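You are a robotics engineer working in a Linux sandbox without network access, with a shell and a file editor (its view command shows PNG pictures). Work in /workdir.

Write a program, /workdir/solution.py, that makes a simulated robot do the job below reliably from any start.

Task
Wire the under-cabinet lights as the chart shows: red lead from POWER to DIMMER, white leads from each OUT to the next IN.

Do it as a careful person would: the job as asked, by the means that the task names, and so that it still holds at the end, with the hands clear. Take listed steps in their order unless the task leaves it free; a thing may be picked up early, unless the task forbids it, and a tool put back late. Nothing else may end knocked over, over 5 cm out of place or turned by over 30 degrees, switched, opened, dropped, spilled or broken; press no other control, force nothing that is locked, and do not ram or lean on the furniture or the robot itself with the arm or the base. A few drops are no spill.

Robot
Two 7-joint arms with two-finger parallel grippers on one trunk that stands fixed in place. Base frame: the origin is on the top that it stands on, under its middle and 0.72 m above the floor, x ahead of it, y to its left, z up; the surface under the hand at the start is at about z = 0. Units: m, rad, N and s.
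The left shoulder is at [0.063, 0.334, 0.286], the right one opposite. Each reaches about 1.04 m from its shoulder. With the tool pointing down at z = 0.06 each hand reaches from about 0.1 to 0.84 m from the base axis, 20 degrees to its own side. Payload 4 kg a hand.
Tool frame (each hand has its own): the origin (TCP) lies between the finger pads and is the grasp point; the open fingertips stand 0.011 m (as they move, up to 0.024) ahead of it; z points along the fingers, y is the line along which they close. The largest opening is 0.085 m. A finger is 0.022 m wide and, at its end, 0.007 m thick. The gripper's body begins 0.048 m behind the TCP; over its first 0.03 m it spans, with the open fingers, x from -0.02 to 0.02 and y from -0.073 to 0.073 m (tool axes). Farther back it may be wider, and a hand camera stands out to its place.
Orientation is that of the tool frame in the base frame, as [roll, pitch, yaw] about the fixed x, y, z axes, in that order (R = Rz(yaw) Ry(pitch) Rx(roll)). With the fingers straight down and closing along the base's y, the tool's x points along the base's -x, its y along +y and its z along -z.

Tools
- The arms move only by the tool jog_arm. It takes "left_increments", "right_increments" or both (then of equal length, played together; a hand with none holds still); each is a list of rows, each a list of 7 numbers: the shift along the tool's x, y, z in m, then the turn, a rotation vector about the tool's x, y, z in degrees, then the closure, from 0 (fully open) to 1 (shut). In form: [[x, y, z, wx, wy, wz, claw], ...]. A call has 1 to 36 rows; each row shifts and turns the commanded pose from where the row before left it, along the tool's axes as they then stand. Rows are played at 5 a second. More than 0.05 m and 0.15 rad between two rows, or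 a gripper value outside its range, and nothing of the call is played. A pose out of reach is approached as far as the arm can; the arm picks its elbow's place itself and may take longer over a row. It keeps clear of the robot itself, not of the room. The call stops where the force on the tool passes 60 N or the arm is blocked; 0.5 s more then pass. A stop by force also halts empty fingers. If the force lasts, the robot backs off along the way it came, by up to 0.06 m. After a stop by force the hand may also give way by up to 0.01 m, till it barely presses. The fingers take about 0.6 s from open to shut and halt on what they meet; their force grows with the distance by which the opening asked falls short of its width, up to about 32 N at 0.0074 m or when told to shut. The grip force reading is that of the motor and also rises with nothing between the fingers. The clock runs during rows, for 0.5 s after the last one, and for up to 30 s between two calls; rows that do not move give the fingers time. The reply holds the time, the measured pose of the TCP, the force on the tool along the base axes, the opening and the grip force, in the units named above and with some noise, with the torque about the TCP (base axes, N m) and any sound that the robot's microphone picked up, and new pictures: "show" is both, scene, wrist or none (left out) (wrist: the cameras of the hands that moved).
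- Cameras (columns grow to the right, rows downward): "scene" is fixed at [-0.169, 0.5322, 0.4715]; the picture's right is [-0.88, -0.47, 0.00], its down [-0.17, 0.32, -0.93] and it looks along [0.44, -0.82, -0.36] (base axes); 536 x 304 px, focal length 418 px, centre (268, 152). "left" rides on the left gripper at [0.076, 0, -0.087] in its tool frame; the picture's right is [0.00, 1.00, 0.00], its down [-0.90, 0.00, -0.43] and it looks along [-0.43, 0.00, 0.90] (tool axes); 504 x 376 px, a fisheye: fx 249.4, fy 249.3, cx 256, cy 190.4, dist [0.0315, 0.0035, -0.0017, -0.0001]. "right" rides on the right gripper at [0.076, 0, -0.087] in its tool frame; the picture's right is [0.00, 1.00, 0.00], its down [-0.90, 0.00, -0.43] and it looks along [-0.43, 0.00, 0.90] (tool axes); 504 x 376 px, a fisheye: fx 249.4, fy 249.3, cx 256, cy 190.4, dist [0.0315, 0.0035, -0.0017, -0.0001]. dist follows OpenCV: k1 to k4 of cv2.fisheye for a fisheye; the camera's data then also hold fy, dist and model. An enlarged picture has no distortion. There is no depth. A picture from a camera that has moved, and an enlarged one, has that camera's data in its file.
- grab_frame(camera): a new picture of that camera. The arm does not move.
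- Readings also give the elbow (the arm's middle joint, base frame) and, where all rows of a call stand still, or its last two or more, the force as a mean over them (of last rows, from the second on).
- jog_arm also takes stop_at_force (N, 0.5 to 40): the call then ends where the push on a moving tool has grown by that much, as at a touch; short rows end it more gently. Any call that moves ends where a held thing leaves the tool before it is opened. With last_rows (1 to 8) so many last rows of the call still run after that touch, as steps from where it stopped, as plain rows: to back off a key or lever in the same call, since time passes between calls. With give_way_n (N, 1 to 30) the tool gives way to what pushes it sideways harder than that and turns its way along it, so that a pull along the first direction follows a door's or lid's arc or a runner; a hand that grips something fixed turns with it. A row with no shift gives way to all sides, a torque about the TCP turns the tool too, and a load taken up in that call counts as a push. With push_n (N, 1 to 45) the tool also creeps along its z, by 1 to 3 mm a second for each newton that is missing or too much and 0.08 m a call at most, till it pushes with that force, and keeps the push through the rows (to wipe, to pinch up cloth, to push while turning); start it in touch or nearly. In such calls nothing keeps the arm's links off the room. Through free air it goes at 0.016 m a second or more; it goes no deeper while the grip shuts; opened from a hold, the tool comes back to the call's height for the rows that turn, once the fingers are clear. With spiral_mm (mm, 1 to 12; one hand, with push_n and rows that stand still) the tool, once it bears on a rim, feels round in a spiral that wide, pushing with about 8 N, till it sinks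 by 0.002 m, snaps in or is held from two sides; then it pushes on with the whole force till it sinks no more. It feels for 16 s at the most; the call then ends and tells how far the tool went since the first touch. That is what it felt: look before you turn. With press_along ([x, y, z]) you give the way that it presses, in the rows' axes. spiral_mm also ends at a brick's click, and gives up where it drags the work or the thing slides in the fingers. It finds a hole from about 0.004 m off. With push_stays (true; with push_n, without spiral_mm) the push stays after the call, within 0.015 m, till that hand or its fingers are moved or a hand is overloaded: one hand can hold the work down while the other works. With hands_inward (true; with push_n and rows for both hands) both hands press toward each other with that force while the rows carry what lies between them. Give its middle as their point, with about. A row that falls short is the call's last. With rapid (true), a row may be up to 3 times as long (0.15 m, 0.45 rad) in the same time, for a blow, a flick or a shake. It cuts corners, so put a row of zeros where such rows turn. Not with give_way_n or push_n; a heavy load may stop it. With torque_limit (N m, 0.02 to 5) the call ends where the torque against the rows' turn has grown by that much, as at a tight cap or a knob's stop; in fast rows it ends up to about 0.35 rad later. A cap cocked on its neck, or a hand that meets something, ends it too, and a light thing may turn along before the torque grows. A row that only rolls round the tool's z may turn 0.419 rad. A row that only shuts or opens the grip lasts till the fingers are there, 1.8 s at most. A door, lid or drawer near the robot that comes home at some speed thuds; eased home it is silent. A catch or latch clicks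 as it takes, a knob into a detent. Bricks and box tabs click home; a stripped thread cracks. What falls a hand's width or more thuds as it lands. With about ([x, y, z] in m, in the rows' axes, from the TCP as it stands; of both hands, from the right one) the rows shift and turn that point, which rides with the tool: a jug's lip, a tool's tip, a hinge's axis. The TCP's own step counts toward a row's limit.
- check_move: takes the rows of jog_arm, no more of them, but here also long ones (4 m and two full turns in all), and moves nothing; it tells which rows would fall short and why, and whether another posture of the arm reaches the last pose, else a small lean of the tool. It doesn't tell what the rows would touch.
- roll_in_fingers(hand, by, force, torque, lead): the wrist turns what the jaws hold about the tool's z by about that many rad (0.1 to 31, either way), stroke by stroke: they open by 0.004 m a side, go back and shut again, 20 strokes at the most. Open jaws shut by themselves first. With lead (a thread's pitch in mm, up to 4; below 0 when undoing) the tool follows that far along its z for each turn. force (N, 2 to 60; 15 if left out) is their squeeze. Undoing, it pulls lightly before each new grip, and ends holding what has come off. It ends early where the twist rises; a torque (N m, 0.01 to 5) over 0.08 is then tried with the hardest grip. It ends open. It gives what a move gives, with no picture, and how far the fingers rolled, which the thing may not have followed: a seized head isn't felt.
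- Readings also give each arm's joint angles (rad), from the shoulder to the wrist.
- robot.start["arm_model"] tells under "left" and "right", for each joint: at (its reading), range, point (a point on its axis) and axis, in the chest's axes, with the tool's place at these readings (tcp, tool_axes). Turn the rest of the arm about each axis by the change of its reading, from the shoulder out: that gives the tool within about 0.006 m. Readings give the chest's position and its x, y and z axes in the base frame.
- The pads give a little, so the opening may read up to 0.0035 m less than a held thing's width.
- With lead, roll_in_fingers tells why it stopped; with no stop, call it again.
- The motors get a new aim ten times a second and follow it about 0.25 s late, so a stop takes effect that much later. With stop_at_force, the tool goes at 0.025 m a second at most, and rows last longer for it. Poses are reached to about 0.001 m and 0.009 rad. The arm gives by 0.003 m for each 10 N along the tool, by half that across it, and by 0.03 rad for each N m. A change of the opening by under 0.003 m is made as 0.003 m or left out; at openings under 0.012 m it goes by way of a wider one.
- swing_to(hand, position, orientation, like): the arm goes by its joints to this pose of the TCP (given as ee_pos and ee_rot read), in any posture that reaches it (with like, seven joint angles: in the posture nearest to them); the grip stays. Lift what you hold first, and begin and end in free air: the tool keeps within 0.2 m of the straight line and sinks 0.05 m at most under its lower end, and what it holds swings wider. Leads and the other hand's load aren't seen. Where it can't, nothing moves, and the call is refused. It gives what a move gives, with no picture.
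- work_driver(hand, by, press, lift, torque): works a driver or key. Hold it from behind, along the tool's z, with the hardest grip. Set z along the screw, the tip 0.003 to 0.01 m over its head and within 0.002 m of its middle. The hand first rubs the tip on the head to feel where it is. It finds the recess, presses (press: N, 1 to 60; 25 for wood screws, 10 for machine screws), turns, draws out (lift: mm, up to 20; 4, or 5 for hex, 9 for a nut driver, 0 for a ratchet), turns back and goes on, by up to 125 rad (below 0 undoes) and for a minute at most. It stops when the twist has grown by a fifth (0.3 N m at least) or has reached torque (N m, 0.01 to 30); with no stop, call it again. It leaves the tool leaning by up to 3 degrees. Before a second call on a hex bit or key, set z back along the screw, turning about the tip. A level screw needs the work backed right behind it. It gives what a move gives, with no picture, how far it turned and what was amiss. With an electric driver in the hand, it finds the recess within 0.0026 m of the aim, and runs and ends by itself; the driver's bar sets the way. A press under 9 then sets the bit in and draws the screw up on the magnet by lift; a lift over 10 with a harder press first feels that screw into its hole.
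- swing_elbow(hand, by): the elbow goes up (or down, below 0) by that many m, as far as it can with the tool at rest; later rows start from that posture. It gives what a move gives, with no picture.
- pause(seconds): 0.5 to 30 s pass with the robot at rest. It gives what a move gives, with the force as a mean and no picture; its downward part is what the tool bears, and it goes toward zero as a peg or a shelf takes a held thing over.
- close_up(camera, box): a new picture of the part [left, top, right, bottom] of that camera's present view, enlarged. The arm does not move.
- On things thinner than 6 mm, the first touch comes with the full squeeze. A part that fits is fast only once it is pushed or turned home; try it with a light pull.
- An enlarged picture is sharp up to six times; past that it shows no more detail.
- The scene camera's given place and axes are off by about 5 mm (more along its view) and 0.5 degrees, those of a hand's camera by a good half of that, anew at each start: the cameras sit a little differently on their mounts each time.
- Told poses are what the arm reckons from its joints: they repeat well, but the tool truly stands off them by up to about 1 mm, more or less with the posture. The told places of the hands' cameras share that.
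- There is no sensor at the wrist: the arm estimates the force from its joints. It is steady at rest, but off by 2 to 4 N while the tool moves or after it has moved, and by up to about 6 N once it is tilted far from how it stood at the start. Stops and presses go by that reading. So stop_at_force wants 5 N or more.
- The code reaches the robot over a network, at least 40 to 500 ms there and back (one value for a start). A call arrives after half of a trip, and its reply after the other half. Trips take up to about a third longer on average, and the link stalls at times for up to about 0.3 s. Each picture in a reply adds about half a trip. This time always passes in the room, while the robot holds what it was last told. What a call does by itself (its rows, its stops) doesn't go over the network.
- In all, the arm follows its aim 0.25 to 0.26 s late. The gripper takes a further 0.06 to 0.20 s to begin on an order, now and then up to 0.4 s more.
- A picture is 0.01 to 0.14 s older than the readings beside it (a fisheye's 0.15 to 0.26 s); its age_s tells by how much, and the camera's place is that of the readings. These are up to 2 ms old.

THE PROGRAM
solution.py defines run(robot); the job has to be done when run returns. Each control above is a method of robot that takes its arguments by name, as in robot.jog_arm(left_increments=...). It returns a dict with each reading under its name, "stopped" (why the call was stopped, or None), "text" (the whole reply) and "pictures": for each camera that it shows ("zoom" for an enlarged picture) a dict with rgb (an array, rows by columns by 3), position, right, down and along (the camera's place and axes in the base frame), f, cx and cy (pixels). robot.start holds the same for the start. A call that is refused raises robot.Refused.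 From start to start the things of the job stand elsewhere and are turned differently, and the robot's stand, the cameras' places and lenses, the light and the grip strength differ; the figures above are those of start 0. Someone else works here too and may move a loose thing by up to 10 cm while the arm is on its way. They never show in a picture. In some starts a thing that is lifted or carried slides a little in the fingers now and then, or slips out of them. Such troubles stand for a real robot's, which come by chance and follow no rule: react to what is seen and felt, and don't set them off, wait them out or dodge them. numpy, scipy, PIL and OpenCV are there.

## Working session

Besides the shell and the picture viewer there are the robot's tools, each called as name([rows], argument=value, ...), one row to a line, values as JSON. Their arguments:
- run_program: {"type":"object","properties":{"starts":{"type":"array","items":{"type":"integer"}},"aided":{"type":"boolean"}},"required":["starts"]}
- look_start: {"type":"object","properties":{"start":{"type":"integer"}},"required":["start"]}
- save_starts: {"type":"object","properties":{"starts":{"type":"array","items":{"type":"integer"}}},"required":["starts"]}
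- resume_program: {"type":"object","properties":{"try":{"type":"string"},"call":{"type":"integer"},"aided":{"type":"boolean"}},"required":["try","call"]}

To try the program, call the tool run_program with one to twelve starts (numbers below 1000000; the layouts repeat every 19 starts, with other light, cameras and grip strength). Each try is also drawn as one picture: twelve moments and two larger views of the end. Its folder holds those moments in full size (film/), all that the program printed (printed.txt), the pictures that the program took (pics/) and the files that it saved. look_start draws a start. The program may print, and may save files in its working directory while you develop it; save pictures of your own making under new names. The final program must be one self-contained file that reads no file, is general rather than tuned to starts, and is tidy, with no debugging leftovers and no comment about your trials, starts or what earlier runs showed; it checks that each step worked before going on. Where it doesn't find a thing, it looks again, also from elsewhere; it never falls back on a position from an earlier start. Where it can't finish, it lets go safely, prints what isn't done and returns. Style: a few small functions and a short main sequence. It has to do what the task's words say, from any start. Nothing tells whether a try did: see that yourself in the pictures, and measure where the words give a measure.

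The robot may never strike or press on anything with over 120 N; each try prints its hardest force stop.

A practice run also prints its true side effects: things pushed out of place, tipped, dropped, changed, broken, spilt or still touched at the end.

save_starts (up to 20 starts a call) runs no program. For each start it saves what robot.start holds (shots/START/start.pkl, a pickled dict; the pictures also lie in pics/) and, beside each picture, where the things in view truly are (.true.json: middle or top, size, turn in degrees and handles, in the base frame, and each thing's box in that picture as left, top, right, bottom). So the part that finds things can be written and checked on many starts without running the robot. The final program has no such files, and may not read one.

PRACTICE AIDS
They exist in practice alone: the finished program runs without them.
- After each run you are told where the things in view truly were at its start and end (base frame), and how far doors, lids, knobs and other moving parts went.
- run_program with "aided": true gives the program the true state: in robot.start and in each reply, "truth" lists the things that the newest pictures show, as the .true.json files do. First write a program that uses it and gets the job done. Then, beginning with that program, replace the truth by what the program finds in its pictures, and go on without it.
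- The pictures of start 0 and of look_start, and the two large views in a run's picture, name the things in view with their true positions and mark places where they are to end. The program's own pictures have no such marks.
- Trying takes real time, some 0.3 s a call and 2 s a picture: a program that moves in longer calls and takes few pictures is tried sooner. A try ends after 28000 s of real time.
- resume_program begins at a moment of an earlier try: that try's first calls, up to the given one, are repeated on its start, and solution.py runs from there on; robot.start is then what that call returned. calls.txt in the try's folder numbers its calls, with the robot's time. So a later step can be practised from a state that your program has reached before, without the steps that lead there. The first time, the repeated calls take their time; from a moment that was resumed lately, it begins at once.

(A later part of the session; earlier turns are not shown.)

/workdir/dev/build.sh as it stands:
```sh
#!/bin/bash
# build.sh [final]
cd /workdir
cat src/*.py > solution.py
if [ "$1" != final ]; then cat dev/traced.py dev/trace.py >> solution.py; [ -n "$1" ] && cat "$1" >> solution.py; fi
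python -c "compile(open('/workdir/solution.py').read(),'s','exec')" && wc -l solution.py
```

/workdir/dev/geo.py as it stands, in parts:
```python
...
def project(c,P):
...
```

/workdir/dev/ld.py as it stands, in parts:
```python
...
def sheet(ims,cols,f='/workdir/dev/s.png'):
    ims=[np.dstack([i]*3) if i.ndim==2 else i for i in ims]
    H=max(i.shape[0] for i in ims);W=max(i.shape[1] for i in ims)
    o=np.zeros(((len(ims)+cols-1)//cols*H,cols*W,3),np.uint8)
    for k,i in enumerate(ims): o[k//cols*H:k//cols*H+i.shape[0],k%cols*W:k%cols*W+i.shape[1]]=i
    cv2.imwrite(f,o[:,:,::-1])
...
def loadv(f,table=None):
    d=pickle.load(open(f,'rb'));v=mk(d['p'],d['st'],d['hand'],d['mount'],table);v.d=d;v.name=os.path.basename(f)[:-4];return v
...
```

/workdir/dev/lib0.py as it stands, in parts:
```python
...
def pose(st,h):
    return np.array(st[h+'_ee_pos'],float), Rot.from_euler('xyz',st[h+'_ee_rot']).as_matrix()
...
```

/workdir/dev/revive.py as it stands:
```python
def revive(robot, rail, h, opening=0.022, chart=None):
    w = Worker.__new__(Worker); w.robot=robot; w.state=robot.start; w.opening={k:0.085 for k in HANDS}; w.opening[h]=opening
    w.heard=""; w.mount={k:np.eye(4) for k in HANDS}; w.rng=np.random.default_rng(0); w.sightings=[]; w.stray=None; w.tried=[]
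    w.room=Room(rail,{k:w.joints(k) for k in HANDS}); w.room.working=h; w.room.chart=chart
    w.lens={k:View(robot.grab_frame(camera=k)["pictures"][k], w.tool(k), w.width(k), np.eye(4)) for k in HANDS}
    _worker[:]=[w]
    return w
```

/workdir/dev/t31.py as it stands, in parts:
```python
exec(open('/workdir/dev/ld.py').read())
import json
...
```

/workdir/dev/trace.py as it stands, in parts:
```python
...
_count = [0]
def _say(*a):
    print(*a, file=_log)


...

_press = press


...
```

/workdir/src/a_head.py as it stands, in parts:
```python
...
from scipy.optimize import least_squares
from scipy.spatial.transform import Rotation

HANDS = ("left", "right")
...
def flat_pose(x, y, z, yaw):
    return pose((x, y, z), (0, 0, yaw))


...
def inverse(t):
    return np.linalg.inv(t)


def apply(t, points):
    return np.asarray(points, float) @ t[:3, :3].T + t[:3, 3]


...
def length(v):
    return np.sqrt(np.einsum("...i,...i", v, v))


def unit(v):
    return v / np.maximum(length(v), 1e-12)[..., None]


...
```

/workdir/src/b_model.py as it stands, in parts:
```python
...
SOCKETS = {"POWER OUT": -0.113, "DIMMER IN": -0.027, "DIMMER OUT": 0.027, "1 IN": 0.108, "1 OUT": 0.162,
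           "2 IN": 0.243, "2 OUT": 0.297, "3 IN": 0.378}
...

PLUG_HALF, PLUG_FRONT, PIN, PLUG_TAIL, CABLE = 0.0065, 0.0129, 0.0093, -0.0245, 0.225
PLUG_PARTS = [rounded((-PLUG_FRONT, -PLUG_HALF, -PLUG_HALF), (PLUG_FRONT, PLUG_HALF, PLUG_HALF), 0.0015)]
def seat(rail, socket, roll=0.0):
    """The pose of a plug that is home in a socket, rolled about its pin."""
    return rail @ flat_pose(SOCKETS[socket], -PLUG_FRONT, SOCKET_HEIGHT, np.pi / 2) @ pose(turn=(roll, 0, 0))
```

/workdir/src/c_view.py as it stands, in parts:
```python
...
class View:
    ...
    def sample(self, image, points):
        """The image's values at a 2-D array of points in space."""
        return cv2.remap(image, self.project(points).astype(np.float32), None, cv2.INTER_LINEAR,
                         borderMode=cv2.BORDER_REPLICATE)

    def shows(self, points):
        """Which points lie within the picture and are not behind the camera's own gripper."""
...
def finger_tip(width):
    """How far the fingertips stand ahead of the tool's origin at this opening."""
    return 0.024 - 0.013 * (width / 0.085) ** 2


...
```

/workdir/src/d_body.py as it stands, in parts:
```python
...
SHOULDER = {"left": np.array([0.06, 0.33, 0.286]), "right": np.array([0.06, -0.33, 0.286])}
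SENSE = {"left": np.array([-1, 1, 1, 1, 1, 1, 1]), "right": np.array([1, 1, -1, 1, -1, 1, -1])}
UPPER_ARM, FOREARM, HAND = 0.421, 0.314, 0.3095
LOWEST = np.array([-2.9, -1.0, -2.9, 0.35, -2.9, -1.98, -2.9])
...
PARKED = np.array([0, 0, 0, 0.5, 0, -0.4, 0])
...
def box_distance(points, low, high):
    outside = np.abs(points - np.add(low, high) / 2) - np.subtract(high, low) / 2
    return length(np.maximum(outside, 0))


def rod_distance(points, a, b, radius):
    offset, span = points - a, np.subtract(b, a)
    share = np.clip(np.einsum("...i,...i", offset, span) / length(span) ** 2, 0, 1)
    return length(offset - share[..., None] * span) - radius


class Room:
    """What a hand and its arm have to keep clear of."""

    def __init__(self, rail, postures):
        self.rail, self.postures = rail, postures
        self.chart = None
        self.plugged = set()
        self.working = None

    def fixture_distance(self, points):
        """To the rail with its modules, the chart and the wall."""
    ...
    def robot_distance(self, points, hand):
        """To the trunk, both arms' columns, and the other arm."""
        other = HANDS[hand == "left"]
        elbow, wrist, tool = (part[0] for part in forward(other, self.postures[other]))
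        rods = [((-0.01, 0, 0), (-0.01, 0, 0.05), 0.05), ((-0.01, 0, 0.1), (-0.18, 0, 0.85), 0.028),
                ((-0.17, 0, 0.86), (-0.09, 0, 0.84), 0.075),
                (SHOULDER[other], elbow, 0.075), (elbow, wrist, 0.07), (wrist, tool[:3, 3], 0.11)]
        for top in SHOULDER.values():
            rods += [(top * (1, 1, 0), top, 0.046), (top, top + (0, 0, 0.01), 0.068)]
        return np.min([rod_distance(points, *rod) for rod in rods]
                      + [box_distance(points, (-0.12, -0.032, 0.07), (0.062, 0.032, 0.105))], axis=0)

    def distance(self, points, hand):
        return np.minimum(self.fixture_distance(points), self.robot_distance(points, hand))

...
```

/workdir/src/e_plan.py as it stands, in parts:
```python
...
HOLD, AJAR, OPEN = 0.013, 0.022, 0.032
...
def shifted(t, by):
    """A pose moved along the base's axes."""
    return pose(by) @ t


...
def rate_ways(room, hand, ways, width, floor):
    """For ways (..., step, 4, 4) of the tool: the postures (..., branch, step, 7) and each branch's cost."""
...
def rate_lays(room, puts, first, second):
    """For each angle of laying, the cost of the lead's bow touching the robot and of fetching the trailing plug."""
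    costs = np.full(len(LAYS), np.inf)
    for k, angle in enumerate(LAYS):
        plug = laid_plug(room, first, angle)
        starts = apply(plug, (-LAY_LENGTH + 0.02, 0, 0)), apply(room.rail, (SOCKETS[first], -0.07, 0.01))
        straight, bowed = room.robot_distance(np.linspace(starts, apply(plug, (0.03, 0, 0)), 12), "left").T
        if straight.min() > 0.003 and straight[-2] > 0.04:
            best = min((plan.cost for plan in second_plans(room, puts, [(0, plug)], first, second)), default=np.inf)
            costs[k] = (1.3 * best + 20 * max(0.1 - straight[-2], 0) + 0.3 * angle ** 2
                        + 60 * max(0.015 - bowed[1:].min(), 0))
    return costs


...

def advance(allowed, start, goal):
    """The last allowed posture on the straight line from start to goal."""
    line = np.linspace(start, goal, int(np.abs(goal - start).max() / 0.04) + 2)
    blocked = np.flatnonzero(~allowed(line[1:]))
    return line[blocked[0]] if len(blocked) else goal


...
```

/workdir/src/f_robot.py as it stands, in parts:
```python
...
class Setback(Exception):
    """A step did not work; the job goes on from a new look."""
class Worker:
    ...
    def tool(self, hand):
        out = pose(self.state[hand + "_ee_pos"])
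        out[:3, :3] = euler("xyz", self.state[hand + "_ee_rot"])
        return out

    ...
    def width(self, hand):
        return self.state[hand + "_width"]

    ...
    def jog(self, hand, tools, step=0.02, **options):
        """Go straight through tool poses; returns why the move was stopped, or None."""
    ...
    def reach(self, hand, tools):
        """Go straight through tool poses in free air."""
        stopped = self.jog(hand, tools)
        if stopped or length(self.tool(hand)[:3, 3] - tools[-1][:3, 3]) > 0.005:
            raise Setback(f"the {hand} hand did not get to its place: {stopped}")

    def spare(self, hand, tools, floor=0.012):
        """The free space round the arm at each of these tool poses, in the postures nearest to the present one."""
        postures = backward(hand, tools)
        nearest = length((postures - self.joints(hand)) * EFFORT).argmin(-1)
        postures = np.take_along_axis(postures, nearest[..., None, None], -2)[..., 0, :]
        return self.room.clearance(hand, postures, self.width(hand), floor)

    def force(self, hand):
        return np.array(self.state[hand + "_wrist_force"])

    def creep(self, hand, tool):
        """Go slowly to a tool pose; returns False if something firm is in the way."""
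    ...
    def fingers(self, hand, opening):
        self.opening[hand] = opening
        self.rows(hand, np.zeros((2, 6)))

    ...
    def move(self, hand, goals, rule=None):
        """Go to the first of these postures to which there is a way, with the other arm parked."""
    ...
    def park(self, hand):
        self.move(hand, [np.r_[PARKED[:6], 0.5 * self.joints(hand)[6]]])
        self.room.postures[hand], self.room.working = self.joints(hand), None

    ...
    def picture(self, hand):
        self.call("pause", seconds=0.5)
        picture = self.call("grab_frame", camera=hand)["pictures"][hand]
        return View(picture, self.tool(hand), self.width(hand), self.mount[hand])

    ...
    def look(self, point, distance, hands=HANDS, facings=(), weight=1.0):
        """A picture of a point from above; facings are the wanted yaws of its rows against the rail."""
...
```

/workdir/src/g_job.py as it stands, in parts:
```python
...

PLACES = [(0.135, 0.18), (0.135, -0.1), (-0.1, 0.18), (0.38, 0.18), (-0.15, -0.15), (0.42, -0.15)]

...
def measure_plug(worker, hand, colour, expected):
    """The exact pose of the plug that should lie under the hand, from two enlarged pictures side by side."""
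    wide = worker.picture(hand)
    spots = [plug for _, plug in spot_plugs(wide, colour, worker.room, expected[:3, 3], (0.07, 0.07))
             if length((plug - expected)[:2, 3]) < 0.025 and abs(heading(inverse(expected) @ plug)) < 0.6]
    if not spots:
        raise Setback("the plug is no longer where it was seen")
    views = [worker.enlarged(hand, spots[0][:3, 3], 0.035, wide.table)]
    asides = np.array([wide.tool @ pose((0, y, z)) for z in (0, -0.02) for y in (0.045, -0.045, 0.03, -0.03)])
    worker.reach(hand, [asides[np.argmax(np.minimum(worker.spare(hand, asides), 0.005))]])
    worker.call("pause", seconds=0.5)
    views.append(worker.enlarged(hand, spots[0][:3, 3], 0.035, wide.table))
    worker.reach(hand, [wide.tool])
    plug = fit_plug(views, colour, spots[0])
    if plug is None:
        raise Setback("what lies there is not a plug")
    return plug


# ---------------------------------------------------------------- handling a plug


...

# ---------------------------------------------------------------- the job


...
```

View /workdir/dev/s.png

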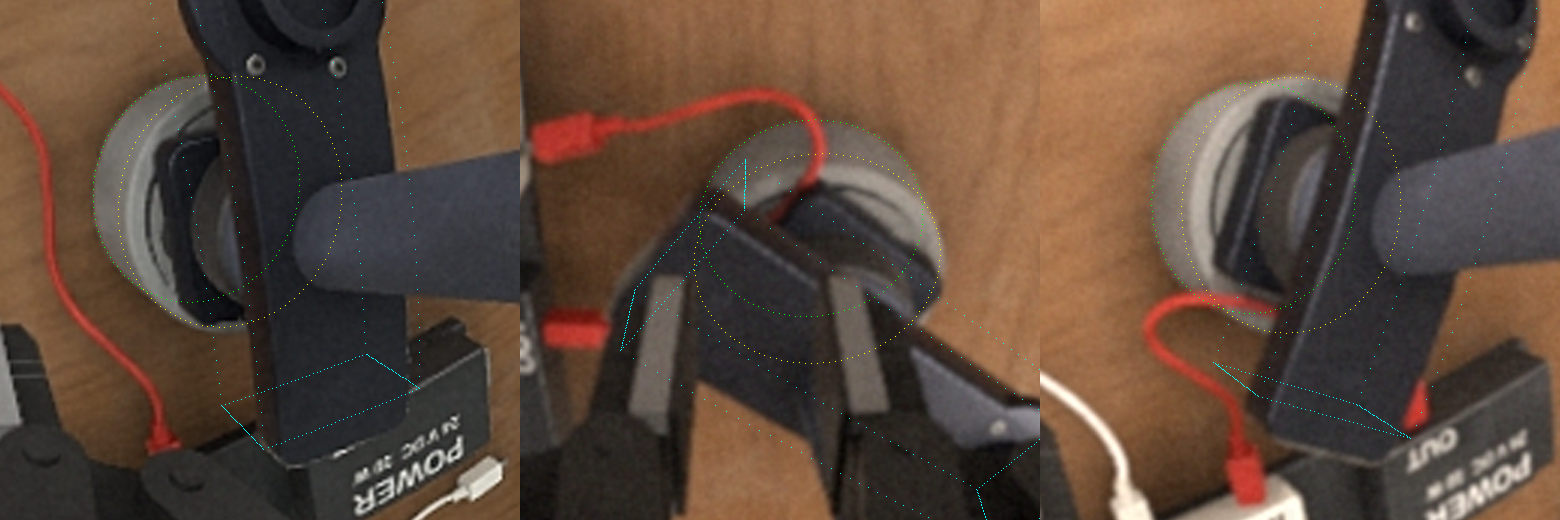

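```bash
cd /workdir && python - <<'EOF'
p='src/d_body.py';s=open(p).read()
s=s.replace("((-0.01, 0, 0), (-0.01, 0, 0.05), 0.05)","((0, 0, 0), (0, 0, 0.035), 0.05)").replace("(-0.12, -0.032, 0.07), (0.062, 0.032, 0.105))], axis=0)","*BRACKET)], axis=0)")
s=s.replace("UPPER_ARM, FOREARM","BRACKET = (-0.12, -0.032, 0.085), (0.062, 0.032, 0.11)\nUPPER_ARM, FOREARM",1)
s=s.replace('''class Room:''','''def behind_robot(eye, points):
    """Whether the trunk's bracket or an arm's column stands between an eye above them and the points."""
    level = points + (eye - points) * (0.1 - points[:, 2:]) / np.maximum(eye[2] - points[:, 2:], 0.01)
    columns = [rod_distance(top[:2], points[:, :2], eye[:2], 0.046) for top in SHOULDER.values()]
    return (np.min(columns, axis=0) < 0) | (box_distance(level, *BRACKET) == 0) & (points[:, 2] < 0.1)


class Room:''')
open(p,'w').write(s)

p='src/e_plan.py';s=open(p).read()
s=s.replace("(SOCKETS[first], -0.07, 0.01))","(SOCKETS[first], -0.105, 0.01))").replace("+ 60 * max(0.015 - bowed[1:].min(), 0))","+ 25 * np.maximum(0.01 - bowed, 0).sum())")
s=s.replace('''def advance(allowed''','''PINCHES = np.array(list(itertools.product((0, 0.35, -0.35, 0.6, -0.6), (0, 0.35, -0.35, 0.6, -0.6), (0, 0.5, -0.5))) * 2)
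PINCH_POSES = np.array([pose(turn=(0, 0, yaw + np.pi * (2 * k >= len(PINCHES)))) @ pose(turn=(x, y, 0))
                        for k, (x, y, yaw) in enumerate(PINCHES)]) @ np.diag([1.0, -1, -1, 1])


def drag_plan(room, hand, point, along, target):
    """The cost, first posture and tool poses of the best way to pinch a cable at a point and bring it to a target."""
    tools = flat_pose(*point, np.arctan2(along[1], along[0])) @ PINCH_POSES
    depth = np.minimum(0.008, (point[2] - 0.001 - np.abs(tools[:, 2, :2]) @ (0.011, 0.018)) / -tools[:, 2, 2])
    tools[:, :3, 3] += (depth - finger_tip(0))[:, None] * tools[:, :3, 2]
    shift, rise = target - point, max(0.05 - point[2], 0.01)
    stations = [(0, 0, 0), (*0.25 * shift[:2], rise), (*0.75 * shift[:2], max(rise, shift[2])), shift]
    ways = np.stack([tools @ pose((0, 0, -0.06))] + [shifted(tools, by) for by in stations], axis=1)
    postures, cost = rate_ways(room, hand, ways, AJAR, 0.033)
    cost += np.where(depth > 0, length(PINCHES) ** 2 + 100 * (0.008 - depth), np.inf)[:, None]
    best = np.unravel_index(cost.argmin(), cost.shape)
    return cost[best] + 0.4 * (hand != room.working), postures[best][0], ways[best[0]]


def advance(allowed''')
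open(p,'w').write(s)

p='src/g_job.py';s=open(p).read()
s=s.replace('''    asides = np.array([wide.tool @ pose((0, y, z)) for z in (0, -0.02) for y in (0.045, -0.045, 0.03, -0.03)])
    worker.reach(hand, [asides[np.argmax(np.minimum(worker.spare(hand, asides), 0.005))]])
    worker.call("pause", seconds=0.5)
''','''    worker.step_aside(hand, [wide.tool @ pose((0, y, z)) for z in (0, -0.02) for y in (0.045, -0.045, 0.03, -0.03)])
    worker.call("pause", seconds=0.5)
''')
s=s.replace('''# ---------------------------------------------------------------- handling a plug
''','''def cable_misfit(view, colour):
    """An image that is 0 on thin lines of a colour, about 0.5 on wide patches of it, and 1 elsewhere."""
    line = cv2.morphologyEx(cv2.GaussianBlur(view.edges[colour], None, 0.9), cv2.MORPH_TOPHAT,
                            cv2.getStructuringElement(cv2.MORPH_ELLIPSE, (11, 11)))
    return (1 - view.tint[colour] * (0.5 + 0.5 * np.tanh(line / 35))).astype(np.float32)


def follow_cable(room, views, colour, sockets):
    """Points along the cable from the plug in the first socket to its other end, by a beam search in space."""
    tails = [apply(seat(room.rail, socket), (PLUG_TAIL, 0, 0)) for socket in sockets]
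    images = [cable_misfit(view, colour) for view in views]
    count, rng = round(CABLE / STRIDE), np.random.default_rng(0)
    lines, ahead, costs = tails[0][None, None], -room.rail[None, :3, 1], np.zeros(1)
    for left in range(count - 1, -1, -1):
        parent = np.repeat(np.arange(len(lines)), 16000 // len(lines))
        turned = unit(ahead[parent] + rng.normal(size=(len(parent), 3)) * rng.uniform(0.1, 0.45, (len(parent), 1)))
        points = lines[parent, -1] + STRIDE * turned
        misfit = np.mean([np.where(view.shows(points) & ~behind_robot(view.eye, points),
                                   view.sample(image, points[None])[0], 0.4) for view, image in zip(views, images)], axis=0)
        total = (costs[parent] + misfit + 0.6 * length(turned - ahead[parent]) ** 2
                 + 2 * (np.minimum(room.distance(points, room.working), points[:, 2] - 0.002) <= 0))
        for tail in tails[1:]:
            total += 100 * np.maximum(length(points - tail) - left * STRIDE - 0.004, 0)
        order = np.argsort(total)
        cells = np.round(points[order] / 0.002) @ (1, 2e3, 4e6)
        best = order[np.sort(np.unique(cells, return_index=True)[1])[:800]]
        lines, ahead, costs = np.hstack([lines[parent[best]], points[best, None]]), turned[best], total[best]
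    return lines[0]


def trace_lead(worker, colour, sockets):
    """Look from three places at the cable of a lead that is in one or two sockets; returns points along it."""
    room = worker.room
    u = np.mean([SOCKETS[socket] for socket in sockets])
    views = [worker.look(apply(room.rail, (u, -0.02, 0.02)), 0.24, facings=(np.pi, np.pi / 2, -np.pi / 2))]
    for side in (0.07, -0.07):
        worker.step_aside(room.working, [shifted(views[0].tool, room.rail[:3, :3] @ (share * side, back, 0))
                                         for share in (1, 0.5, 0) for back in (0.07, 0.035, 0)])
        views.append(worker.picture(room.working))
    return follow_cable(room, views, colour, sockets)


# ---------------------------------------------------------------- handling a plug
''')
s=s.replace("PLACES = [","STRIDE = 0.006\nPLACES = [")
s=s.replace('''# ---------------------------------------------------------------- the job
''','''# ---------------------------------------------------------------- handling a cable


def drag(worker, line, costs, targets):
    """Pinch the cable at the cheapest of its points that a hand can get at, and bring that point to its target."""
    along = np.gradient(line, axis=0)
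    plans = [(k, hand, *drag_plan(worker.room, hand, line[k], along[k], targets[k]))
             for k in np.flatnonzero(np.isfinite(costs))[::2] for hand in HANDS]
    _, hand, cost, posture, way = min(plans, key=lambda plan: plan[2] + costs[plan[0]])
    if np.isinf(cost):
        raise Setback("no hand can get at the cable")
    worker.move(hand, [posture])
    worker.fingers(hand, AJAR)
    worker.reach(hand, [way[1] @ pose((0, 0, -0.025))])
    worker.creep(hand, way[1])
    worker.fingers(hand, 0)
    worker.jog(hand, way[2:], 0.01, stop_at_force=8)
    worker.fingers(hand, AJAR)
    eased = shifted(worker.tool(hand), 0.008 * unit((way[1] - way[-1])[:3, 3] * (1, 1, 0)))
    worker.jog(hand, [eased, eased @ pose((0, 0, -0.05))], 0.01, stop_at_force=8)


def dress(worker, colour, sockets):
    """Where a wired lead's loop rests on the robot, fold it back over the rail."""
    room = worker.room
    u = np.mean([SOCKETS[socket] for socket in sockets])
    if room.robot_distance(apply(room.rail, (u, -0.075, 0.02)), room.working) > 0.085:
        return
    for _ in range(4):
        line = trace_lead(worker, colour, sockets)
        gaps = room.robot_distance(line, room.working)
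        if gaps.min() > 0.007:
            return
        line = line if gaps.argmin() < len(line) / 2 else line[::-1]
        run = STRIDE * np.arange(len(line))
        leg, tails = np.minimum(run, run[::-1]), np.where((run < run[::-1])[:, None], line[0], line[-1])
        targets = tails + (leg[:, None] - 0.018) * unit(apply(room.rail, (u, 0.04, 0.06)) - tails)
        targets[:, 2] = 0.06
        drag(worker, line, np.where(leg > 0.04, 30 * np.maximum(run - CABLE / 2, 0) - 25 * leg, np.inf), targets)
    raise Setback("the lead still lies against the robot")


# ---------------------------------------------------------------- the job
''')
open(p,'w').write(s)

p='src/f_robot.py';s=open(p).read()
s=s.replace('''    def force(self, hand):''','''    def step_aside(self, hand, tools):
        """Go to the first of these nearby tool poses that leaves room."""
        self.reach(hand, [tools[np.argmax(np.minimum(self.spare(hand, np.array(tools)), 0.005))]])

    def force(self, hand):''')
open(p,'w').write(s)

p='dev/trace.py';s=open(p).read()
s=s.replace('''_press = press
''','''_follow = follow_cable


def follow_cable(room, views, colour, sockets):
    line = _follow(room, views, colour, sockets)
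    _pickle.dump((line, colour, sockets), open(f"line{_count[0]:03d}.pkl", "wb"))
    g = room.robot_distance(line, room.working)
    _say("   line", _count[0], sockets, "gap", round(1000 * g.min(), 1), "at", g.argmin(), (1000 * apply(inverse(room.rail), line[3::5])).round().astype(int).tolist())
    return line


_press = press
''')
open(p,'w').write(s)
open('dev/traced.py','w').write('''
TRACED = "survey look_over look_for_tail measure_plug best_plan take carry_lead plug_in let_go wiring_order give_back dress drag trace_lead".split()
''')
EOF
cat > dev/mkx.py <<'EOF'
# mkx.py RUN CALL 'code' : experiment file that revives a worker (w) at that moment
import sys,glob,pickle,numpy as np
run,call,code=sys.argv[1],int(sys.argv[2]),sys.argv[3]
fs=[f for f in sorted(glob.glob(f'/workdir/runs/{run}/v*.pkl'))]
d=pickle.load(open(([f for f in fs if int(f[-7:-4])>=call]+fs[-1:])[0],'rb'))
mounts={h:np.eye(4).tolist() for h in('left','right')}
for f in fs:
    e=pickle.load(open(f,'rb'));mounts[e['hand']]=e['mount'].tolist()
s=open('/workdir/dev/revive.py').read()+f'''
def run(robot):
    h=min(HANDS,key=lambda k:robot.start[k+"_ee_pos"][2])
    w=revive(robot,np.array({d['rail'].tolist()}),h,chart=np.array({d['chart'].tolist()}))
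    w.opening={{k:w.width(k) if w.width(k)>0.016 else 0 for k in HANDS}}
    w.mount={{k:np.array(m) for k,m in {mounts}.items()}};w.room.plugged={d['plugged'] or 'set()'};w.missed=[];room=w.room
    w.sightings=[(k,) for k in HANDS]
    try:
        {code}
    except Exception:
        print(_traceback.format_exc()[-400:])
    if room.working: w.park(room.working)
'''
open('/workdir/dev/x.py','w').write(s)
EOF
cat > dev/sl.py <<'EOF'
# sl.py RUN... : traced cables drawn on their pictures (env RE=1 traces anew, env V=views to show)
exec(open('/workdir/dev/ld.py').read())
ims=[];S=int(os.environ.get('S',330));V=[int(c) for c in os.environ.get('V','012')]
for run in sys.argv[1:]:
  for f in sorted(glob.glob(f'/workdir/runs/{run}/line*.pkl')):
    line,col,so=pickle.load(open(f,'rb'));n=int(f[-7:-4])
    vs=[loadv(g) for g in [g for g in sorted(glob.glob(os.path.dirname(f)+'/v*.pkl')) if int(g[-7:-4])<=n][-3:]]
    room=Room(vs[0].d['rail'],{h:PARKED for h in HANDS});room.chart=vs[0].d['chart'];room.working=vs[0].hand
    if os.environ.get('RE'): line=follow_cable(room,vs,col,so)
    g=room.robot_distance(line,'left').min()
    for k in V:
        v=vs[k];K=S/(230 if len(so)>1 else 330);im=cv2.resize(v.rgb.astype(np.uint8),None,fx=K,fy=K,interpolation=cv2.INTER_CUBIC)
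        for u in (v.project(line)+0.5)*K-0.5: cv2.circle(im,tuple(np.round(u).astype(int).tolist()),1,(0,160,0) if col=='white' else (0,255,255),-1)
        c=(v.project(apply(room.rail,(np.mean([SOCKETS[x] for x in so]),-0.045,0.02)))*K).astype(int);im=np.pad(im,((S,S),(S,S),(0,0)))
        im=np.ascontiguousarray(im[c[1]+S//2:c[1]+S//2+S,c[0]+S//2:c[0]+S//2+S])
        cv2.putText(im,f"{f.split('/')[-2].replace('start','')}:{n} gap {g*1e3:.1f}",(3,14),0,0.5,(255,255,0),2);ims.append(im)
sheet(ims,min(len(ims),int(os.environ.get('C',6))))
EOF
python dev/mkx.py 030_start0 270 'dress(w,"red",["POWER OUT","DIMMER IN"]);dress(w,"white",["1 OUT","2 IN"]);dress(w,"white",["2 OUT","3 IN"])' && dev/build.sh dev/x.py
```

```text
1543 solution.py
```

resume_program(try="030_start0", call=270)

```text
start 0: the program ran to its end; ended at 611 s after 74 calls; force stops 0; side effects: undercab red lead is still touched; picture: runs/031_start0/film.png
truly, at the start (base frame, m): red lead middle [0.319, -0.402, 0.003]; red plug middle [0.299, -0.272, 0.007], turned -22.0 degrees; red plug middle [0.339, -0.532, 0.007], turned -6.0 degrees; white lead middle [0.238, 0.029, 0.003]; white plug middle [0.212, 0.158, 0.007], turned -10.0 degrees; white plug middle [0.264, -0.101, 0.007], turned -27.0 degrees; white lead middle [0.336, -0.031, 0.003]; white plug middle [0.343, 0.1, 0.007], turned -25.0 degrees; white plug middle [0.329, -0.163, 0.007], turned -42.0 degrees; white lead middle [0.372, -0.357, 0.003]; white plug middle [0.343, -0.228, 0.007], turned -9.0 degrees; white plug middle [0.401, -0.485, 0.007], turned -26.0 degrees; wiring chart middle [0.509, -0.156, 0.133], turned -95.0 degrees
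truly, at the end (base frame, m): red lead middle [0.05, -0.028, 0.011]; red plug middle [0.098, 0.043, 0.025], turned -93.0 degrees; red plug middle [0.109, -0.042, 0.025], turned 116.0 degrees; white lead middle [0.137, -0.273, 0.058]; white plug middle [0.144, -0.31, 0.025], turned -82.0 degrees; white plug middle [0.134, -0.23, 0.025], turned -72.0 degrees; white plug middle [0.151, -0.363, 0.025], turned 97.0 degrees; white plug middle [0.161, -0.443, 0.024], turned -94.0 degrees; white lead middle [0.372, -0.357, 0.003]; white plug middle [0.343, -0.228, 0.007], turned -9.0 degrees; white plug middle [0.401, -0.485, 0.007], turned -26.0 degrees
```

```bash
cd /workdir && grep -v "swing\|grab" runs/031_start0/log.txt | sed 's/\[[-0-9., ]\{30,\}\] \[/[/' | cut -c1-250; C=3 S=400 python dev/sl.py 031_start0
```

```text
>> dress red
>> trace_lead red
6 t468 jog r 5 {} [0.2301, -0.0547, 0.1575] [-1.3, 0.7, 0.3] 0.0221 
9 t471 jog r 7 {} [0.2119, 0.0845, 0.1553] [0.4, -0.4, -0.5] 0.0221 
   line 11 ['POWER OUT', 'DIMMER IN'] gap 6.0 at 7 [[-115, -54, 19], [-98, -62, 12], [-89, -50, 37], [-91, -38, 64], [-73, -29, 85], [-50, -24, 73], [-36, -23, 47], [-26, -35, 22]]
<< trace_lead . cpu 1.0
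>> drag
14 t491 jog r 2 {} [0.1054, 0.0113, 0.1398] [-0.8, 0.8, 0.0] 0.0221 
15 t492 jog r 2 {} [0.0934, 0.0128, 0.1076] [-1.1, -0.1, -1.2] 0.0221 
16 t494 jog r 6 {'stop_at_force': 10} [0.085, 0.0153, 0.0832] [-1.0, 0.3, -0.3] 0.0221 
17 t496 jog r 2 {} [0.0853, 0.0157, 0.0827] [-0.6, 0.5, -0.4] 0.0 
18 t500 jog r 10 {'stop_at_force': 8} [0.1623, 0.008, 0.0746] [-1.2, 1.7, 0.0] 0.0 
19 t502 jog r 2 {} [0.1622, 0.0077, 0.075] [-0.9, 1.0, -0.4] 0.0221 
20 t505 jog r 6 {'stop_at_force': 8} [0.1712, 0.0054, 0.1221] [-1.8, 0.6, -1.4] 0.0221 
<< drag None cpu 5.6
>> trace_lead red
24 t512 jog r 5 {} [0.1816, -0.1152, 0.1569] [-0.6, 0.5, -1.3] 0.0221 
27 t516 jog r 7 {} [0.1635, 0.0245, 0.1573] [-0.3, 0.6, -2.2] 0.0221 
   line 29 ['POWER OUT', 'DIMMER IN'] gap 11.8 at 6 [[-115, -55, 22], [-92, -53, 34], [-94, -40, 61], [-102, -29, 87], [-81, -25, 94], [-57, -33, 78], [-36, -34, 57], [-27, -35, 29]]
<< trace_lead . cpu 1.0
<< dress None cpu 7.5
>> dress white
>> trace_lead white
34 t532 jog r 5 {} [0.2, -0.245, 0.14] [-1.7, 2.1, -0.1] 0.0221 
37 t535 jog r 8 {} [0.1818, -0.1052, 0.1381] [-0.9, 0.3, 1.5] 0.0221 
   line 39 ['1 OUT', '2 IN'] gap 6.4 at 28 [[163, -55, 21], [167, -82, 9], [172, -108, 17], [183, -104, 44], [197, -87, 63], [213, -65, 69], [230, -49, 52], [242, -41, 26]]
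<< trace_lead . cpu 1.2
>> drag
42 t552 jog r 2 {} [0.0583, -0.2125, 0.0982] [-2.5, 2.6, 0.1] 0.0221 
43 t553 jog r 2 {} [0.0513, -0.234, 0.071] [-1.9, 3.0, 0.4] 0.0221 
44 t555 jog r 6 {'stop_at_force': 10} [0.0458, -0.2493, 0.0509] [-1.6, 1.7, 0.5] 0.0221 
45 t557 jog r 2 {} [0.046, -0.2488, 0.0509] [-1.4, 1.6, 0.4] 0.0023 
46 t563 jog r 16 {'stop_at_force': 8} [0.1846, -0.2498, 0.0727] [-6.5, 2.4, -0.1] 0.0023 
47 t564 jog r 2 {} [0.186, -0.2502, 0.0729] [-3.4, 2.0, 1.4] 0.0225 
48 t567 jog r 7 {'stop_at_force': 8} [0.1873, -0.219, 0.1118] [-1.2, 0.8, -1.3] 0.0225 
<< drag None cpu 4.4
>> trace_lead white
53 t581 jog r 5 {} [0.1989, -0.245, 0.1394] [-2.2, 2.4, -0.4] 0.0225 
56 t584 jog r 8 {} [0.1826, -0.1051, 0.1399] [0.1, 1.0, -1.0] 0.0225 
   line 58 ['1 OUT', '2 IN'] gap 11.2 at 36 [[172, -42, 37], [181, -24, 57], [180, 3, 70], [203, 15, 83], [228, 7, 80], [239, -15, 65], [239, -36, 44], [245, -37, 19]]
<< trace_lead . cpu 1.1
<< dress None cpu 6.7
>> dress white
>> trace_lead white
63 t593 jog r 5 {} [0.2822, -0.4587, 0.157] [-1.4, 0.5, -0.3] 0.0225 
66 t596 jog r 7 {} [0.2645, -0.3188, 0.1571] [-0.8, 0.6, -0.8] 0.0225 
   line 68 ['2 OUT', '3 IN'] gap 12.5 at 6 [[297, -55, 23], [309, -79, 11], [324, -104, 4], [347, -122, 8], [374, -116, 4], [384, -90, 8], [378, -62, 18], [377, -34, 25]]
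<< trace_lead . cpu 1.1
<< dress None cpu 1.1
```

View /workdir/dev/s.png

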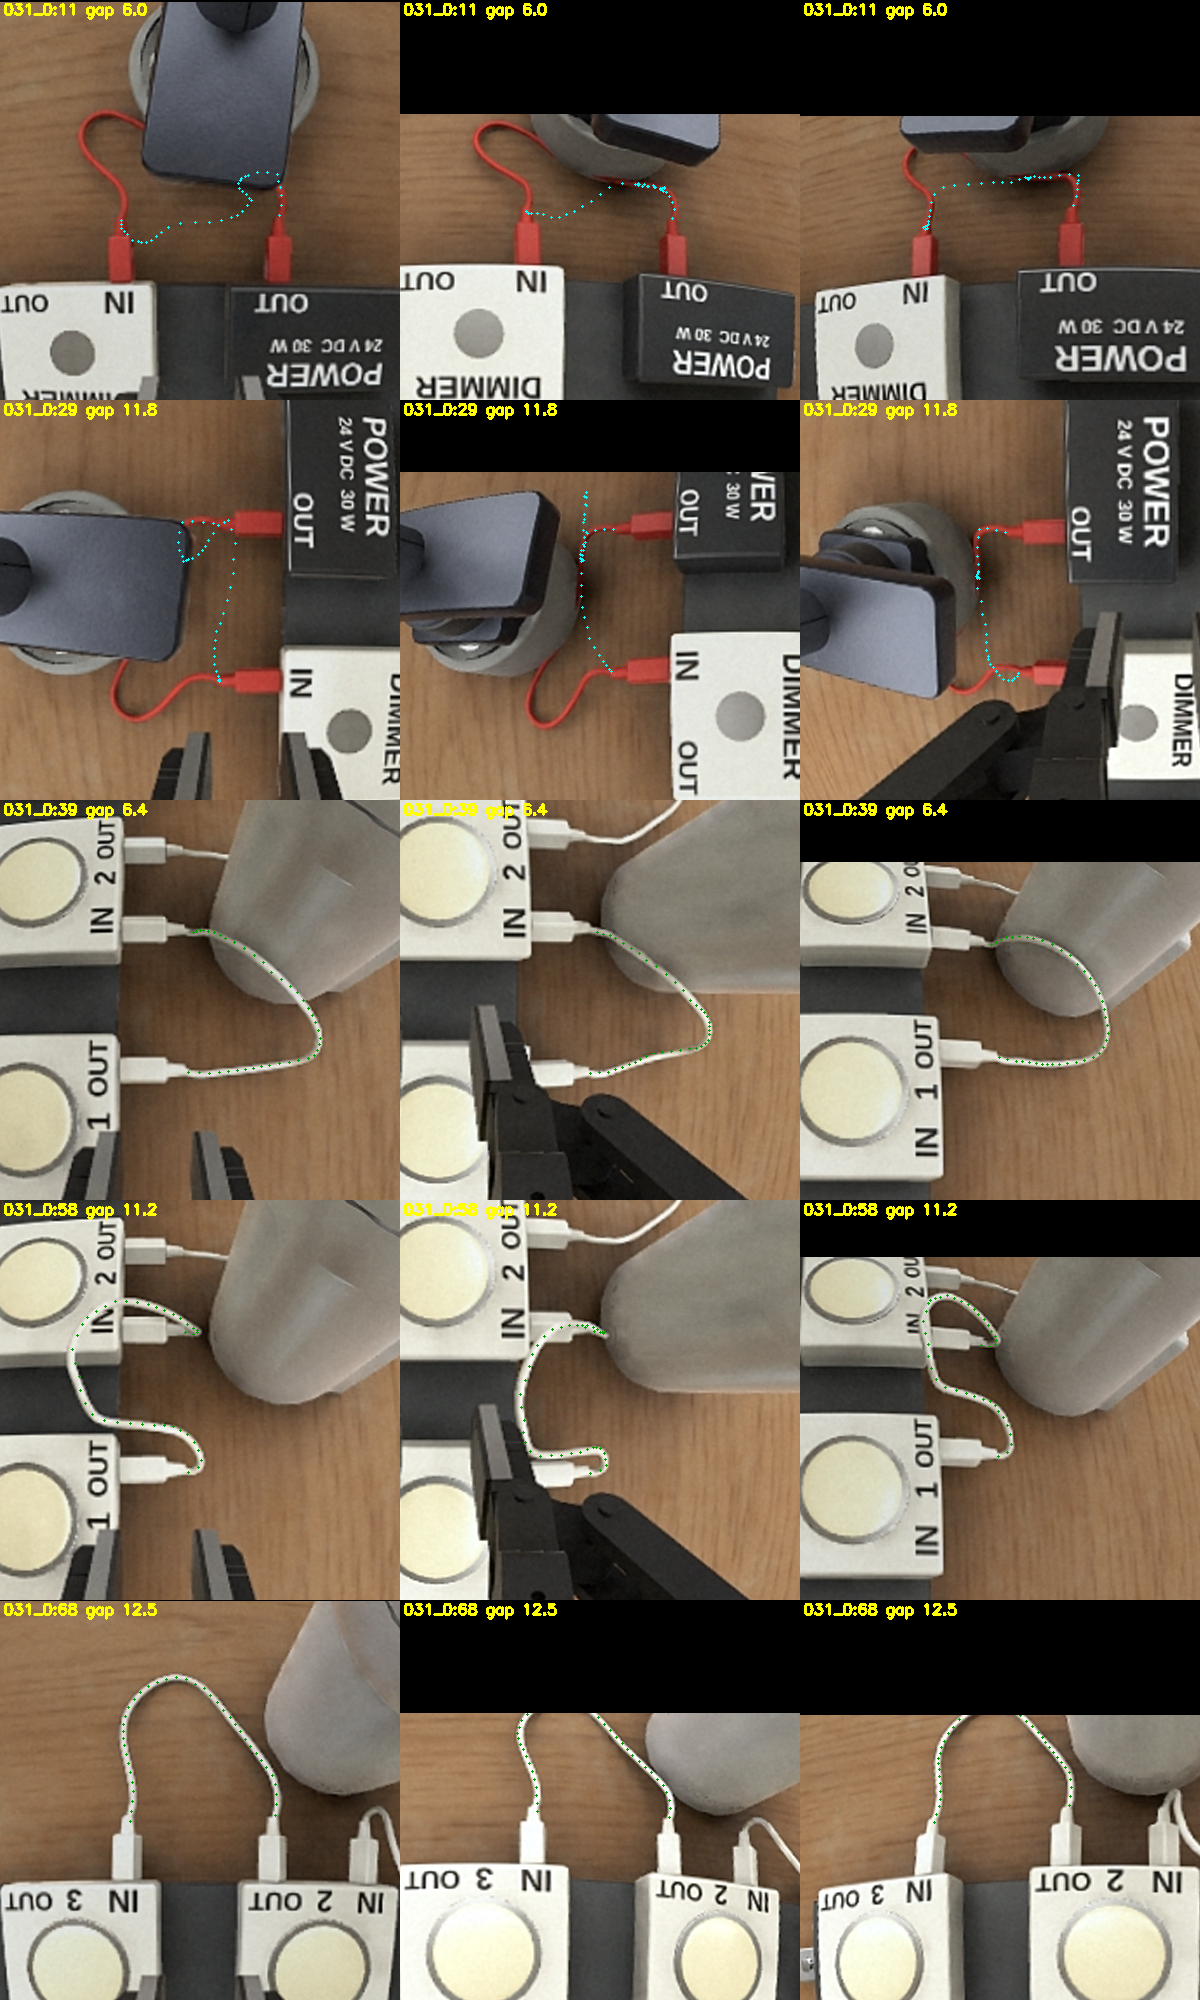

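```bash
cd /workdir && python - <<'EOF'
p='src/d_body.py';s=open(p).read()
s=s.replace('''    """Whether the trunk's bracket or an arm's column stands between an eye above them and the points."""
    level = points + (eye - points) * (0.1 - points[:, 2:]) / np.maximum(eye[2] - points[:, 2:], 0.01)
    columns = [rod_distance(top[:2], points[:, :2], eye[:2], 0.046) for top in SHOULDER.values()]
    return (np.min(columns, axis=0) < 0) | (box_distance(level, *BRACKET) == 0) & (points[:, 2] < 0.1)
''','''    """Whether the trunk's foot, its bracket or an arm's column stands between an eye above them and the points."""
    low, high = (points + (eye - points) * np.clip((z - points[:, 2:]) / (eye[2] - points[:, 2:]), 0, 1) for z in (0.035, 0.1))
    columns = [rod_distance(top[:2], points[:, :2], eye[:2], 0.046) for top in SHOULDER.values()]
    foot = (np.minimum(length(low[:, :2]), length(points[:, :2])) < 0.05) & (points[:, 2] < 0.035)
    return foot | (np.min(columns, axis=0) < 0) | (box_distance(high, *BRACKET) == 0)
''')
open(p,'w').write(s)
p='src/g_job.py';s=open(p).read()
s=s.replace('''        total = (costs[parent] + misfit + 0.6 * length(turned - ahead[parent]) ** 2
                 + 2 * (np.minimum(room.distance(points, room.working), points[:, 2] - 0.002) <= 0))
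''','''        inside = (room.fixture_distance(points) <= 0) | (room.robot_distance(points, room.working) < -0.012)
        total = costs[parent] + misfit + 0.6 * length(turned - ahead[parent]) ** 2 + 2 * (inside | (points[:, 2] < 0.001))
''')
a=s.index("    views = [worker.look(apply(room.rail, (u, -0.02");b=s.index("    return follow_cable(room")
s=s[:a]+'''    middle = room.rail @ pose((u, -0.05 if len(sockets) > 1 else -0.09, 0.025))
    views = [worker.look(middle[:3, 3], 0.24 if len(sockets) > 1 else 0.33, facings=(np.pi, np.pi / 2, -np.pi / 2))]
    for side in (0.32, -0.32):
        worker.step_aside(room.working, [middle @ pose(turn=(back, share * side, 0)) @ inverse(middle) @ views[0].tool
                                         for share in (1, 0.5, 0) for back in (-0.28, -0.14, 0)])
        views.append(worker.picture(room.working))
'''+s[b:]
s=s.replace('''    for _ in range(4):
        line = trace_lead(worker, colour, sockets)''','''    for wanted in (0.012, 0.008, 0.008, 0.007):
        line = trace_lead(worker, colour, sockets)''').replace("gaps.min() > 0.007:","gaps.min() > wanted:")
open(p,'w').write(s)
EOF
RE=1 V=1 C=5 S=330 python dev/sl.py 031_start0; python dev/mkx.py 030_start0 270 'dress(w,"red",["POWER OUT","DIMMER IN"])' && dev/build.sh dev/x.py
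```

```text
1545 solution.py
```

View /workdir/dev/s.png

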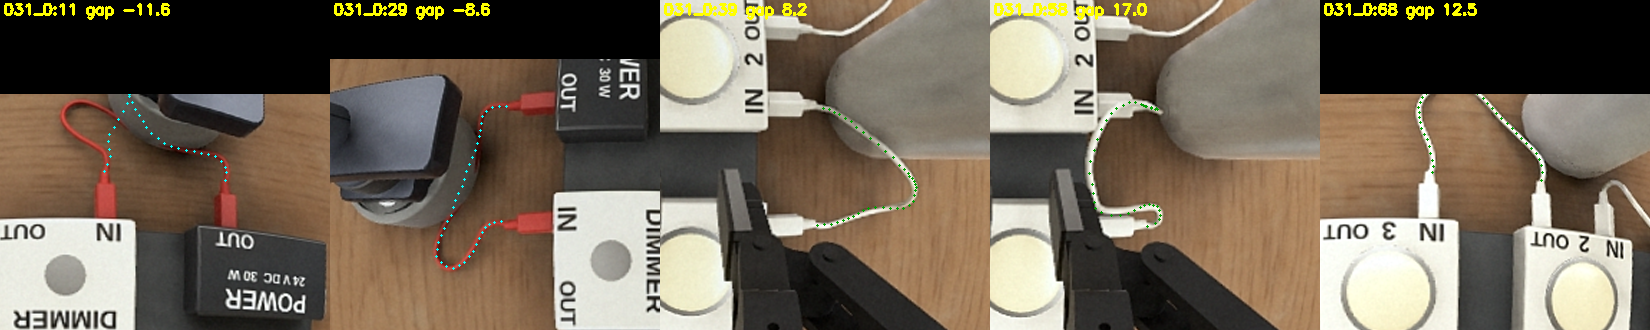

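```bash
cd /workdir && python - <<'EOF'
p='src/g_job.py';s=open(p).read()
a=s.index("def follow_cable");b=s.index("def trace_lead")
s=s[:a]+'''def feel_along(room, views, colour, socket):
    """A beam search in space along the cable of the plug in a socket; yields the lines and their costs at each stride."""
    images, rng = [cable_misfit(view, colour) for view in views], np.random.default_rng(0)
    lines, ahead, costs = apply(seat(room.rail, socket), [[(PLUG_TAIL, 0, 0)]]), -room.rail[None, :3, 1], np.zeros(1)
    for _ in range(round(CABLE / STRIDE)):
        parent = np.repeat(np.arange(len(lines)), 20000 // len(lines))
        turned = unit(ahead[parent] + rng.normal(size=(len(parent), 3)) * rng.uniform(0.1, 0.5, (len(parent), 1)))
        points = lines[parent, -1] + STRIDE * turned
        misfit = np.mean([np.where(view.shows(points) & ~behind_robot(view.eye, points),
                                   view.sample(image, points[None])[0], 0.5) for view, image in zip(views, images)], axis=0)
        inside = (room.fixture_distance(points) <= 0) | (room.robot_distance(points, room.working) < -0.012)
        total = costs[parent] + misfit + 0.5 * length(turned - ahead[parent]) ** 2 + 2 * (inside | (points[:, 2] < 0.001))
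        order = np.argsort(total)
        cells = np.round(points[order] / 0.003) @ (1, 2e3, 4e6)
        best = order[np.sort(np.unique(cells, return_index=True)[1])[:700]]
        lines, ahead, costs = np.hstack([lines[parent[best]], points[best, None]]), turned[best], total[best]
        yield lines, costs


def follow_cable(room, views, colour, sockets):
    """Points along the cable of a lead that is in one socket, or in two, where the searches from both have to meet."""
    beams = [list(feel_along(room, views, colour, socket)) for socket in sockets]
    if len(beams) == 1:
        return beams[0][-1][0][0]
    joined = []
    for (out, out_costs), (back, back_costs) in zip(beams[0], beams[1][::-1]):
        apart = cdist(out[:, -1], back[:, -2]) + cdist(out[:, -2], back[:, -1])
        total = out_costs[:, None] + back_costs + 150 * apart
        i, j = np.unravel_index(total.argmin(), total.shape)
        joined.append((total[i, j], np.vstack([out[i, :-1], back[j, -2::-1]])))
    return min(joined, key=lambda line: line[0])[1]


'''+s[b:]
open(p,'w').write(s)
p='src/a_head.py';s=open(p).read()
s=s.replace("from scipy.spatial.transform","from scipy.spatial.distance import cdist\nfrom scipy.spatial.transform")
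open(p,'w').write(s)
s=open('dev/sl.py').read()
s=s.replace("    g=room.robot_distance","""    if os.environ.get('LEN'):
        o=[]
        for CABLE in (0.21,0.216,0.222,0.228,0.234):
            l=follow_cable(room,vs,col,so);o.append((round(float(np.mean([v.sample(cable_misfit(v,col),l[None]) for v in vs])),3),round(1000*float(length(np.diff(l,axis=0)).sum())),round(1000*float(room.robot_distance(l,'left').min()),1)))
        print(o);CABLE=0.225
    g=room.robot_distance""")
open('dev/sl.py','w').write(s)
EOF
time LEN=1 RE=1 V=1 C=5 S=330 python dev/sl.py 031_start0
```

```text
[(0.481, 217, -9.0), (0.473, 217, -9.0), (0.452, 223, -4.7), (0.44, 226, -4.7), (0.485, 234, -11.3)]
[(0.587, 212, -9.6), (0.543, 217, -10.2), (0.526, 222, -10.2), (0.499, 229, -11.5), (0.507, 234, -11.5)]
[(0.216, 210, 7.8), (0.19, 216, 7.8), (0.17, 222, 4.6), (0.162, 227, 7.8), (0.166, 233, 5.2)]
[(0.127, 213, 15.4), (0.093, 217, 15.4), (0.086, 222, 12.6), (0.116, 227, 12.6), (0.097, 232, 12.6)]
[(0.155, 216, 12.8), (0.14, 218, 11.3), (0.121, 222, 12.8), (0.117, 228, 12.8), (0.112, 230, 12.6)]
real	1m17.222s
user	1m17.062s
sys	0m0.220s
```

View /workdir/dev/s.png

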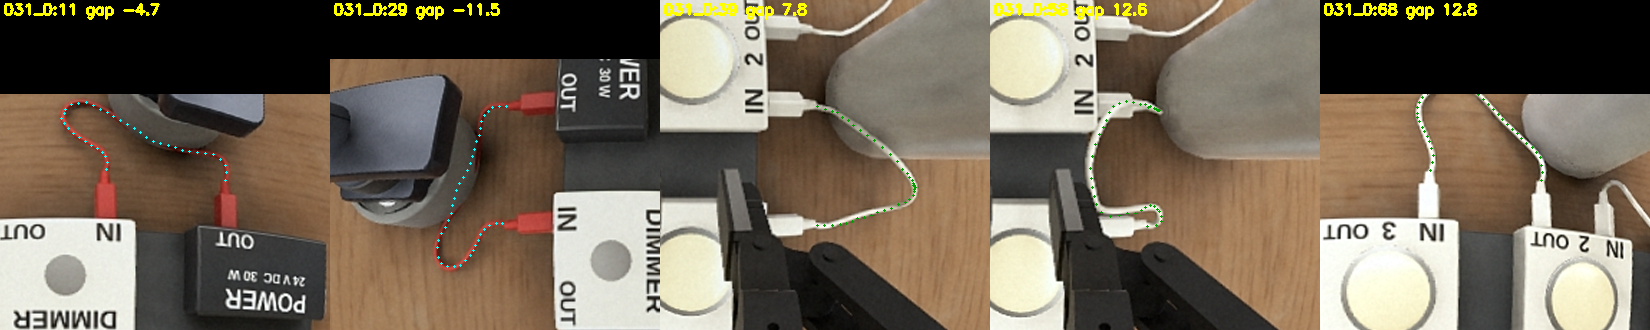

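```bash
cd /workdir && sed -i 's/-0.0245, 0.225/-0.0245, 0.228/' src/b_model.py && sed -i 's/(0.012, 0.008, 0.008, 0.007)/(0.012, 0.009, 0.009, 0.008)/' src/g_job.py && dev/build.sh dev/x.py; cat > dev/lg.sh <<'EOF'
#!/bin/bash
# lg.sh RUN_startN : log without swings
grep -v "swing\|grab\|close_up\|fit \|trace_lead\|let_go\|>> best\|>> measure" /workdir/runs/$1/log.txt | sed 's/\[[-0-9., ]\{30,\}\] \[/[/' | cut -c1-${2:-230}
EOF
chmod +x dev/lg.sh
```

```text
1556 solution.py
```

resume_program(try="030_start0", call=270)

```text
start 0: the program ran to its end; ended at 543 s after 41 calls; force stops 0; side effects: undercab white1 lead is still touched; picture: runs/032_start0/film.png
truly, at the start (base frame, m): red lead middle [0.319, -0.402, 0.003]; red plug middle [0.299, -0.272, 0.007], turned -22.0 degrees; red plug middle [0.339, -0.532, 0.007], turned -6.0 degrees; white lead middle [0.238, 0.029, 0.003]; white plug middle [0.212, 0.158, 0.007], turned -10.0 degrees; white plug middle [0.264, -0.101, 0.007], turned -27.0 degrees; white lead middle [0.336, -0.031, 0.003]; white plug middle [0.343, 0.1, 0.007], turned -25.0 degrees; white plug middle [0.329, -0.163, 0.007], turned -42.0 degrees; white lead middle [0.372, -0.357, 0.003]; white plug middle [0.343, -0.228, 0.007], turned -9.0 degrees; white plug middle [0.401, -0.485, 0.007], turned -26.0 degrees; wiring chart middle [0.509, -0.156, 0.133], turned -95.0 degrees
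truly, at the end (base frame, m): red lead middle [0.077, -0.016, 0.043]; red plug middle [0.098, 0.043, 0.025], turned -94.0 degrees; red plug middle [0.109, -0.042, 0.026], turned 66.0 degrees; white lead middle [0.08, -0.268, 0.038]; white plug middle [0.144, -0.31, 0.025], turned -82.0 degrees; white plug middle [0.134, -0.23, 0.025], turned -113.0 degrees; white lead middle [0.087, -0.418, 0.011]; white plug middle [0.151, -0.363, 0.025], turned 97.0 degrees; white plug middle [0.161, -0.443, 0.024], turned -94.0 degrees; white lead middle [0.372, -0.357, 0.003]; white plug middle [0.343, -0.228, 0.007], turned -9.0 degrees; white plug middle [0.401, -0.485, 0.007], turned -26.0 degrees
```

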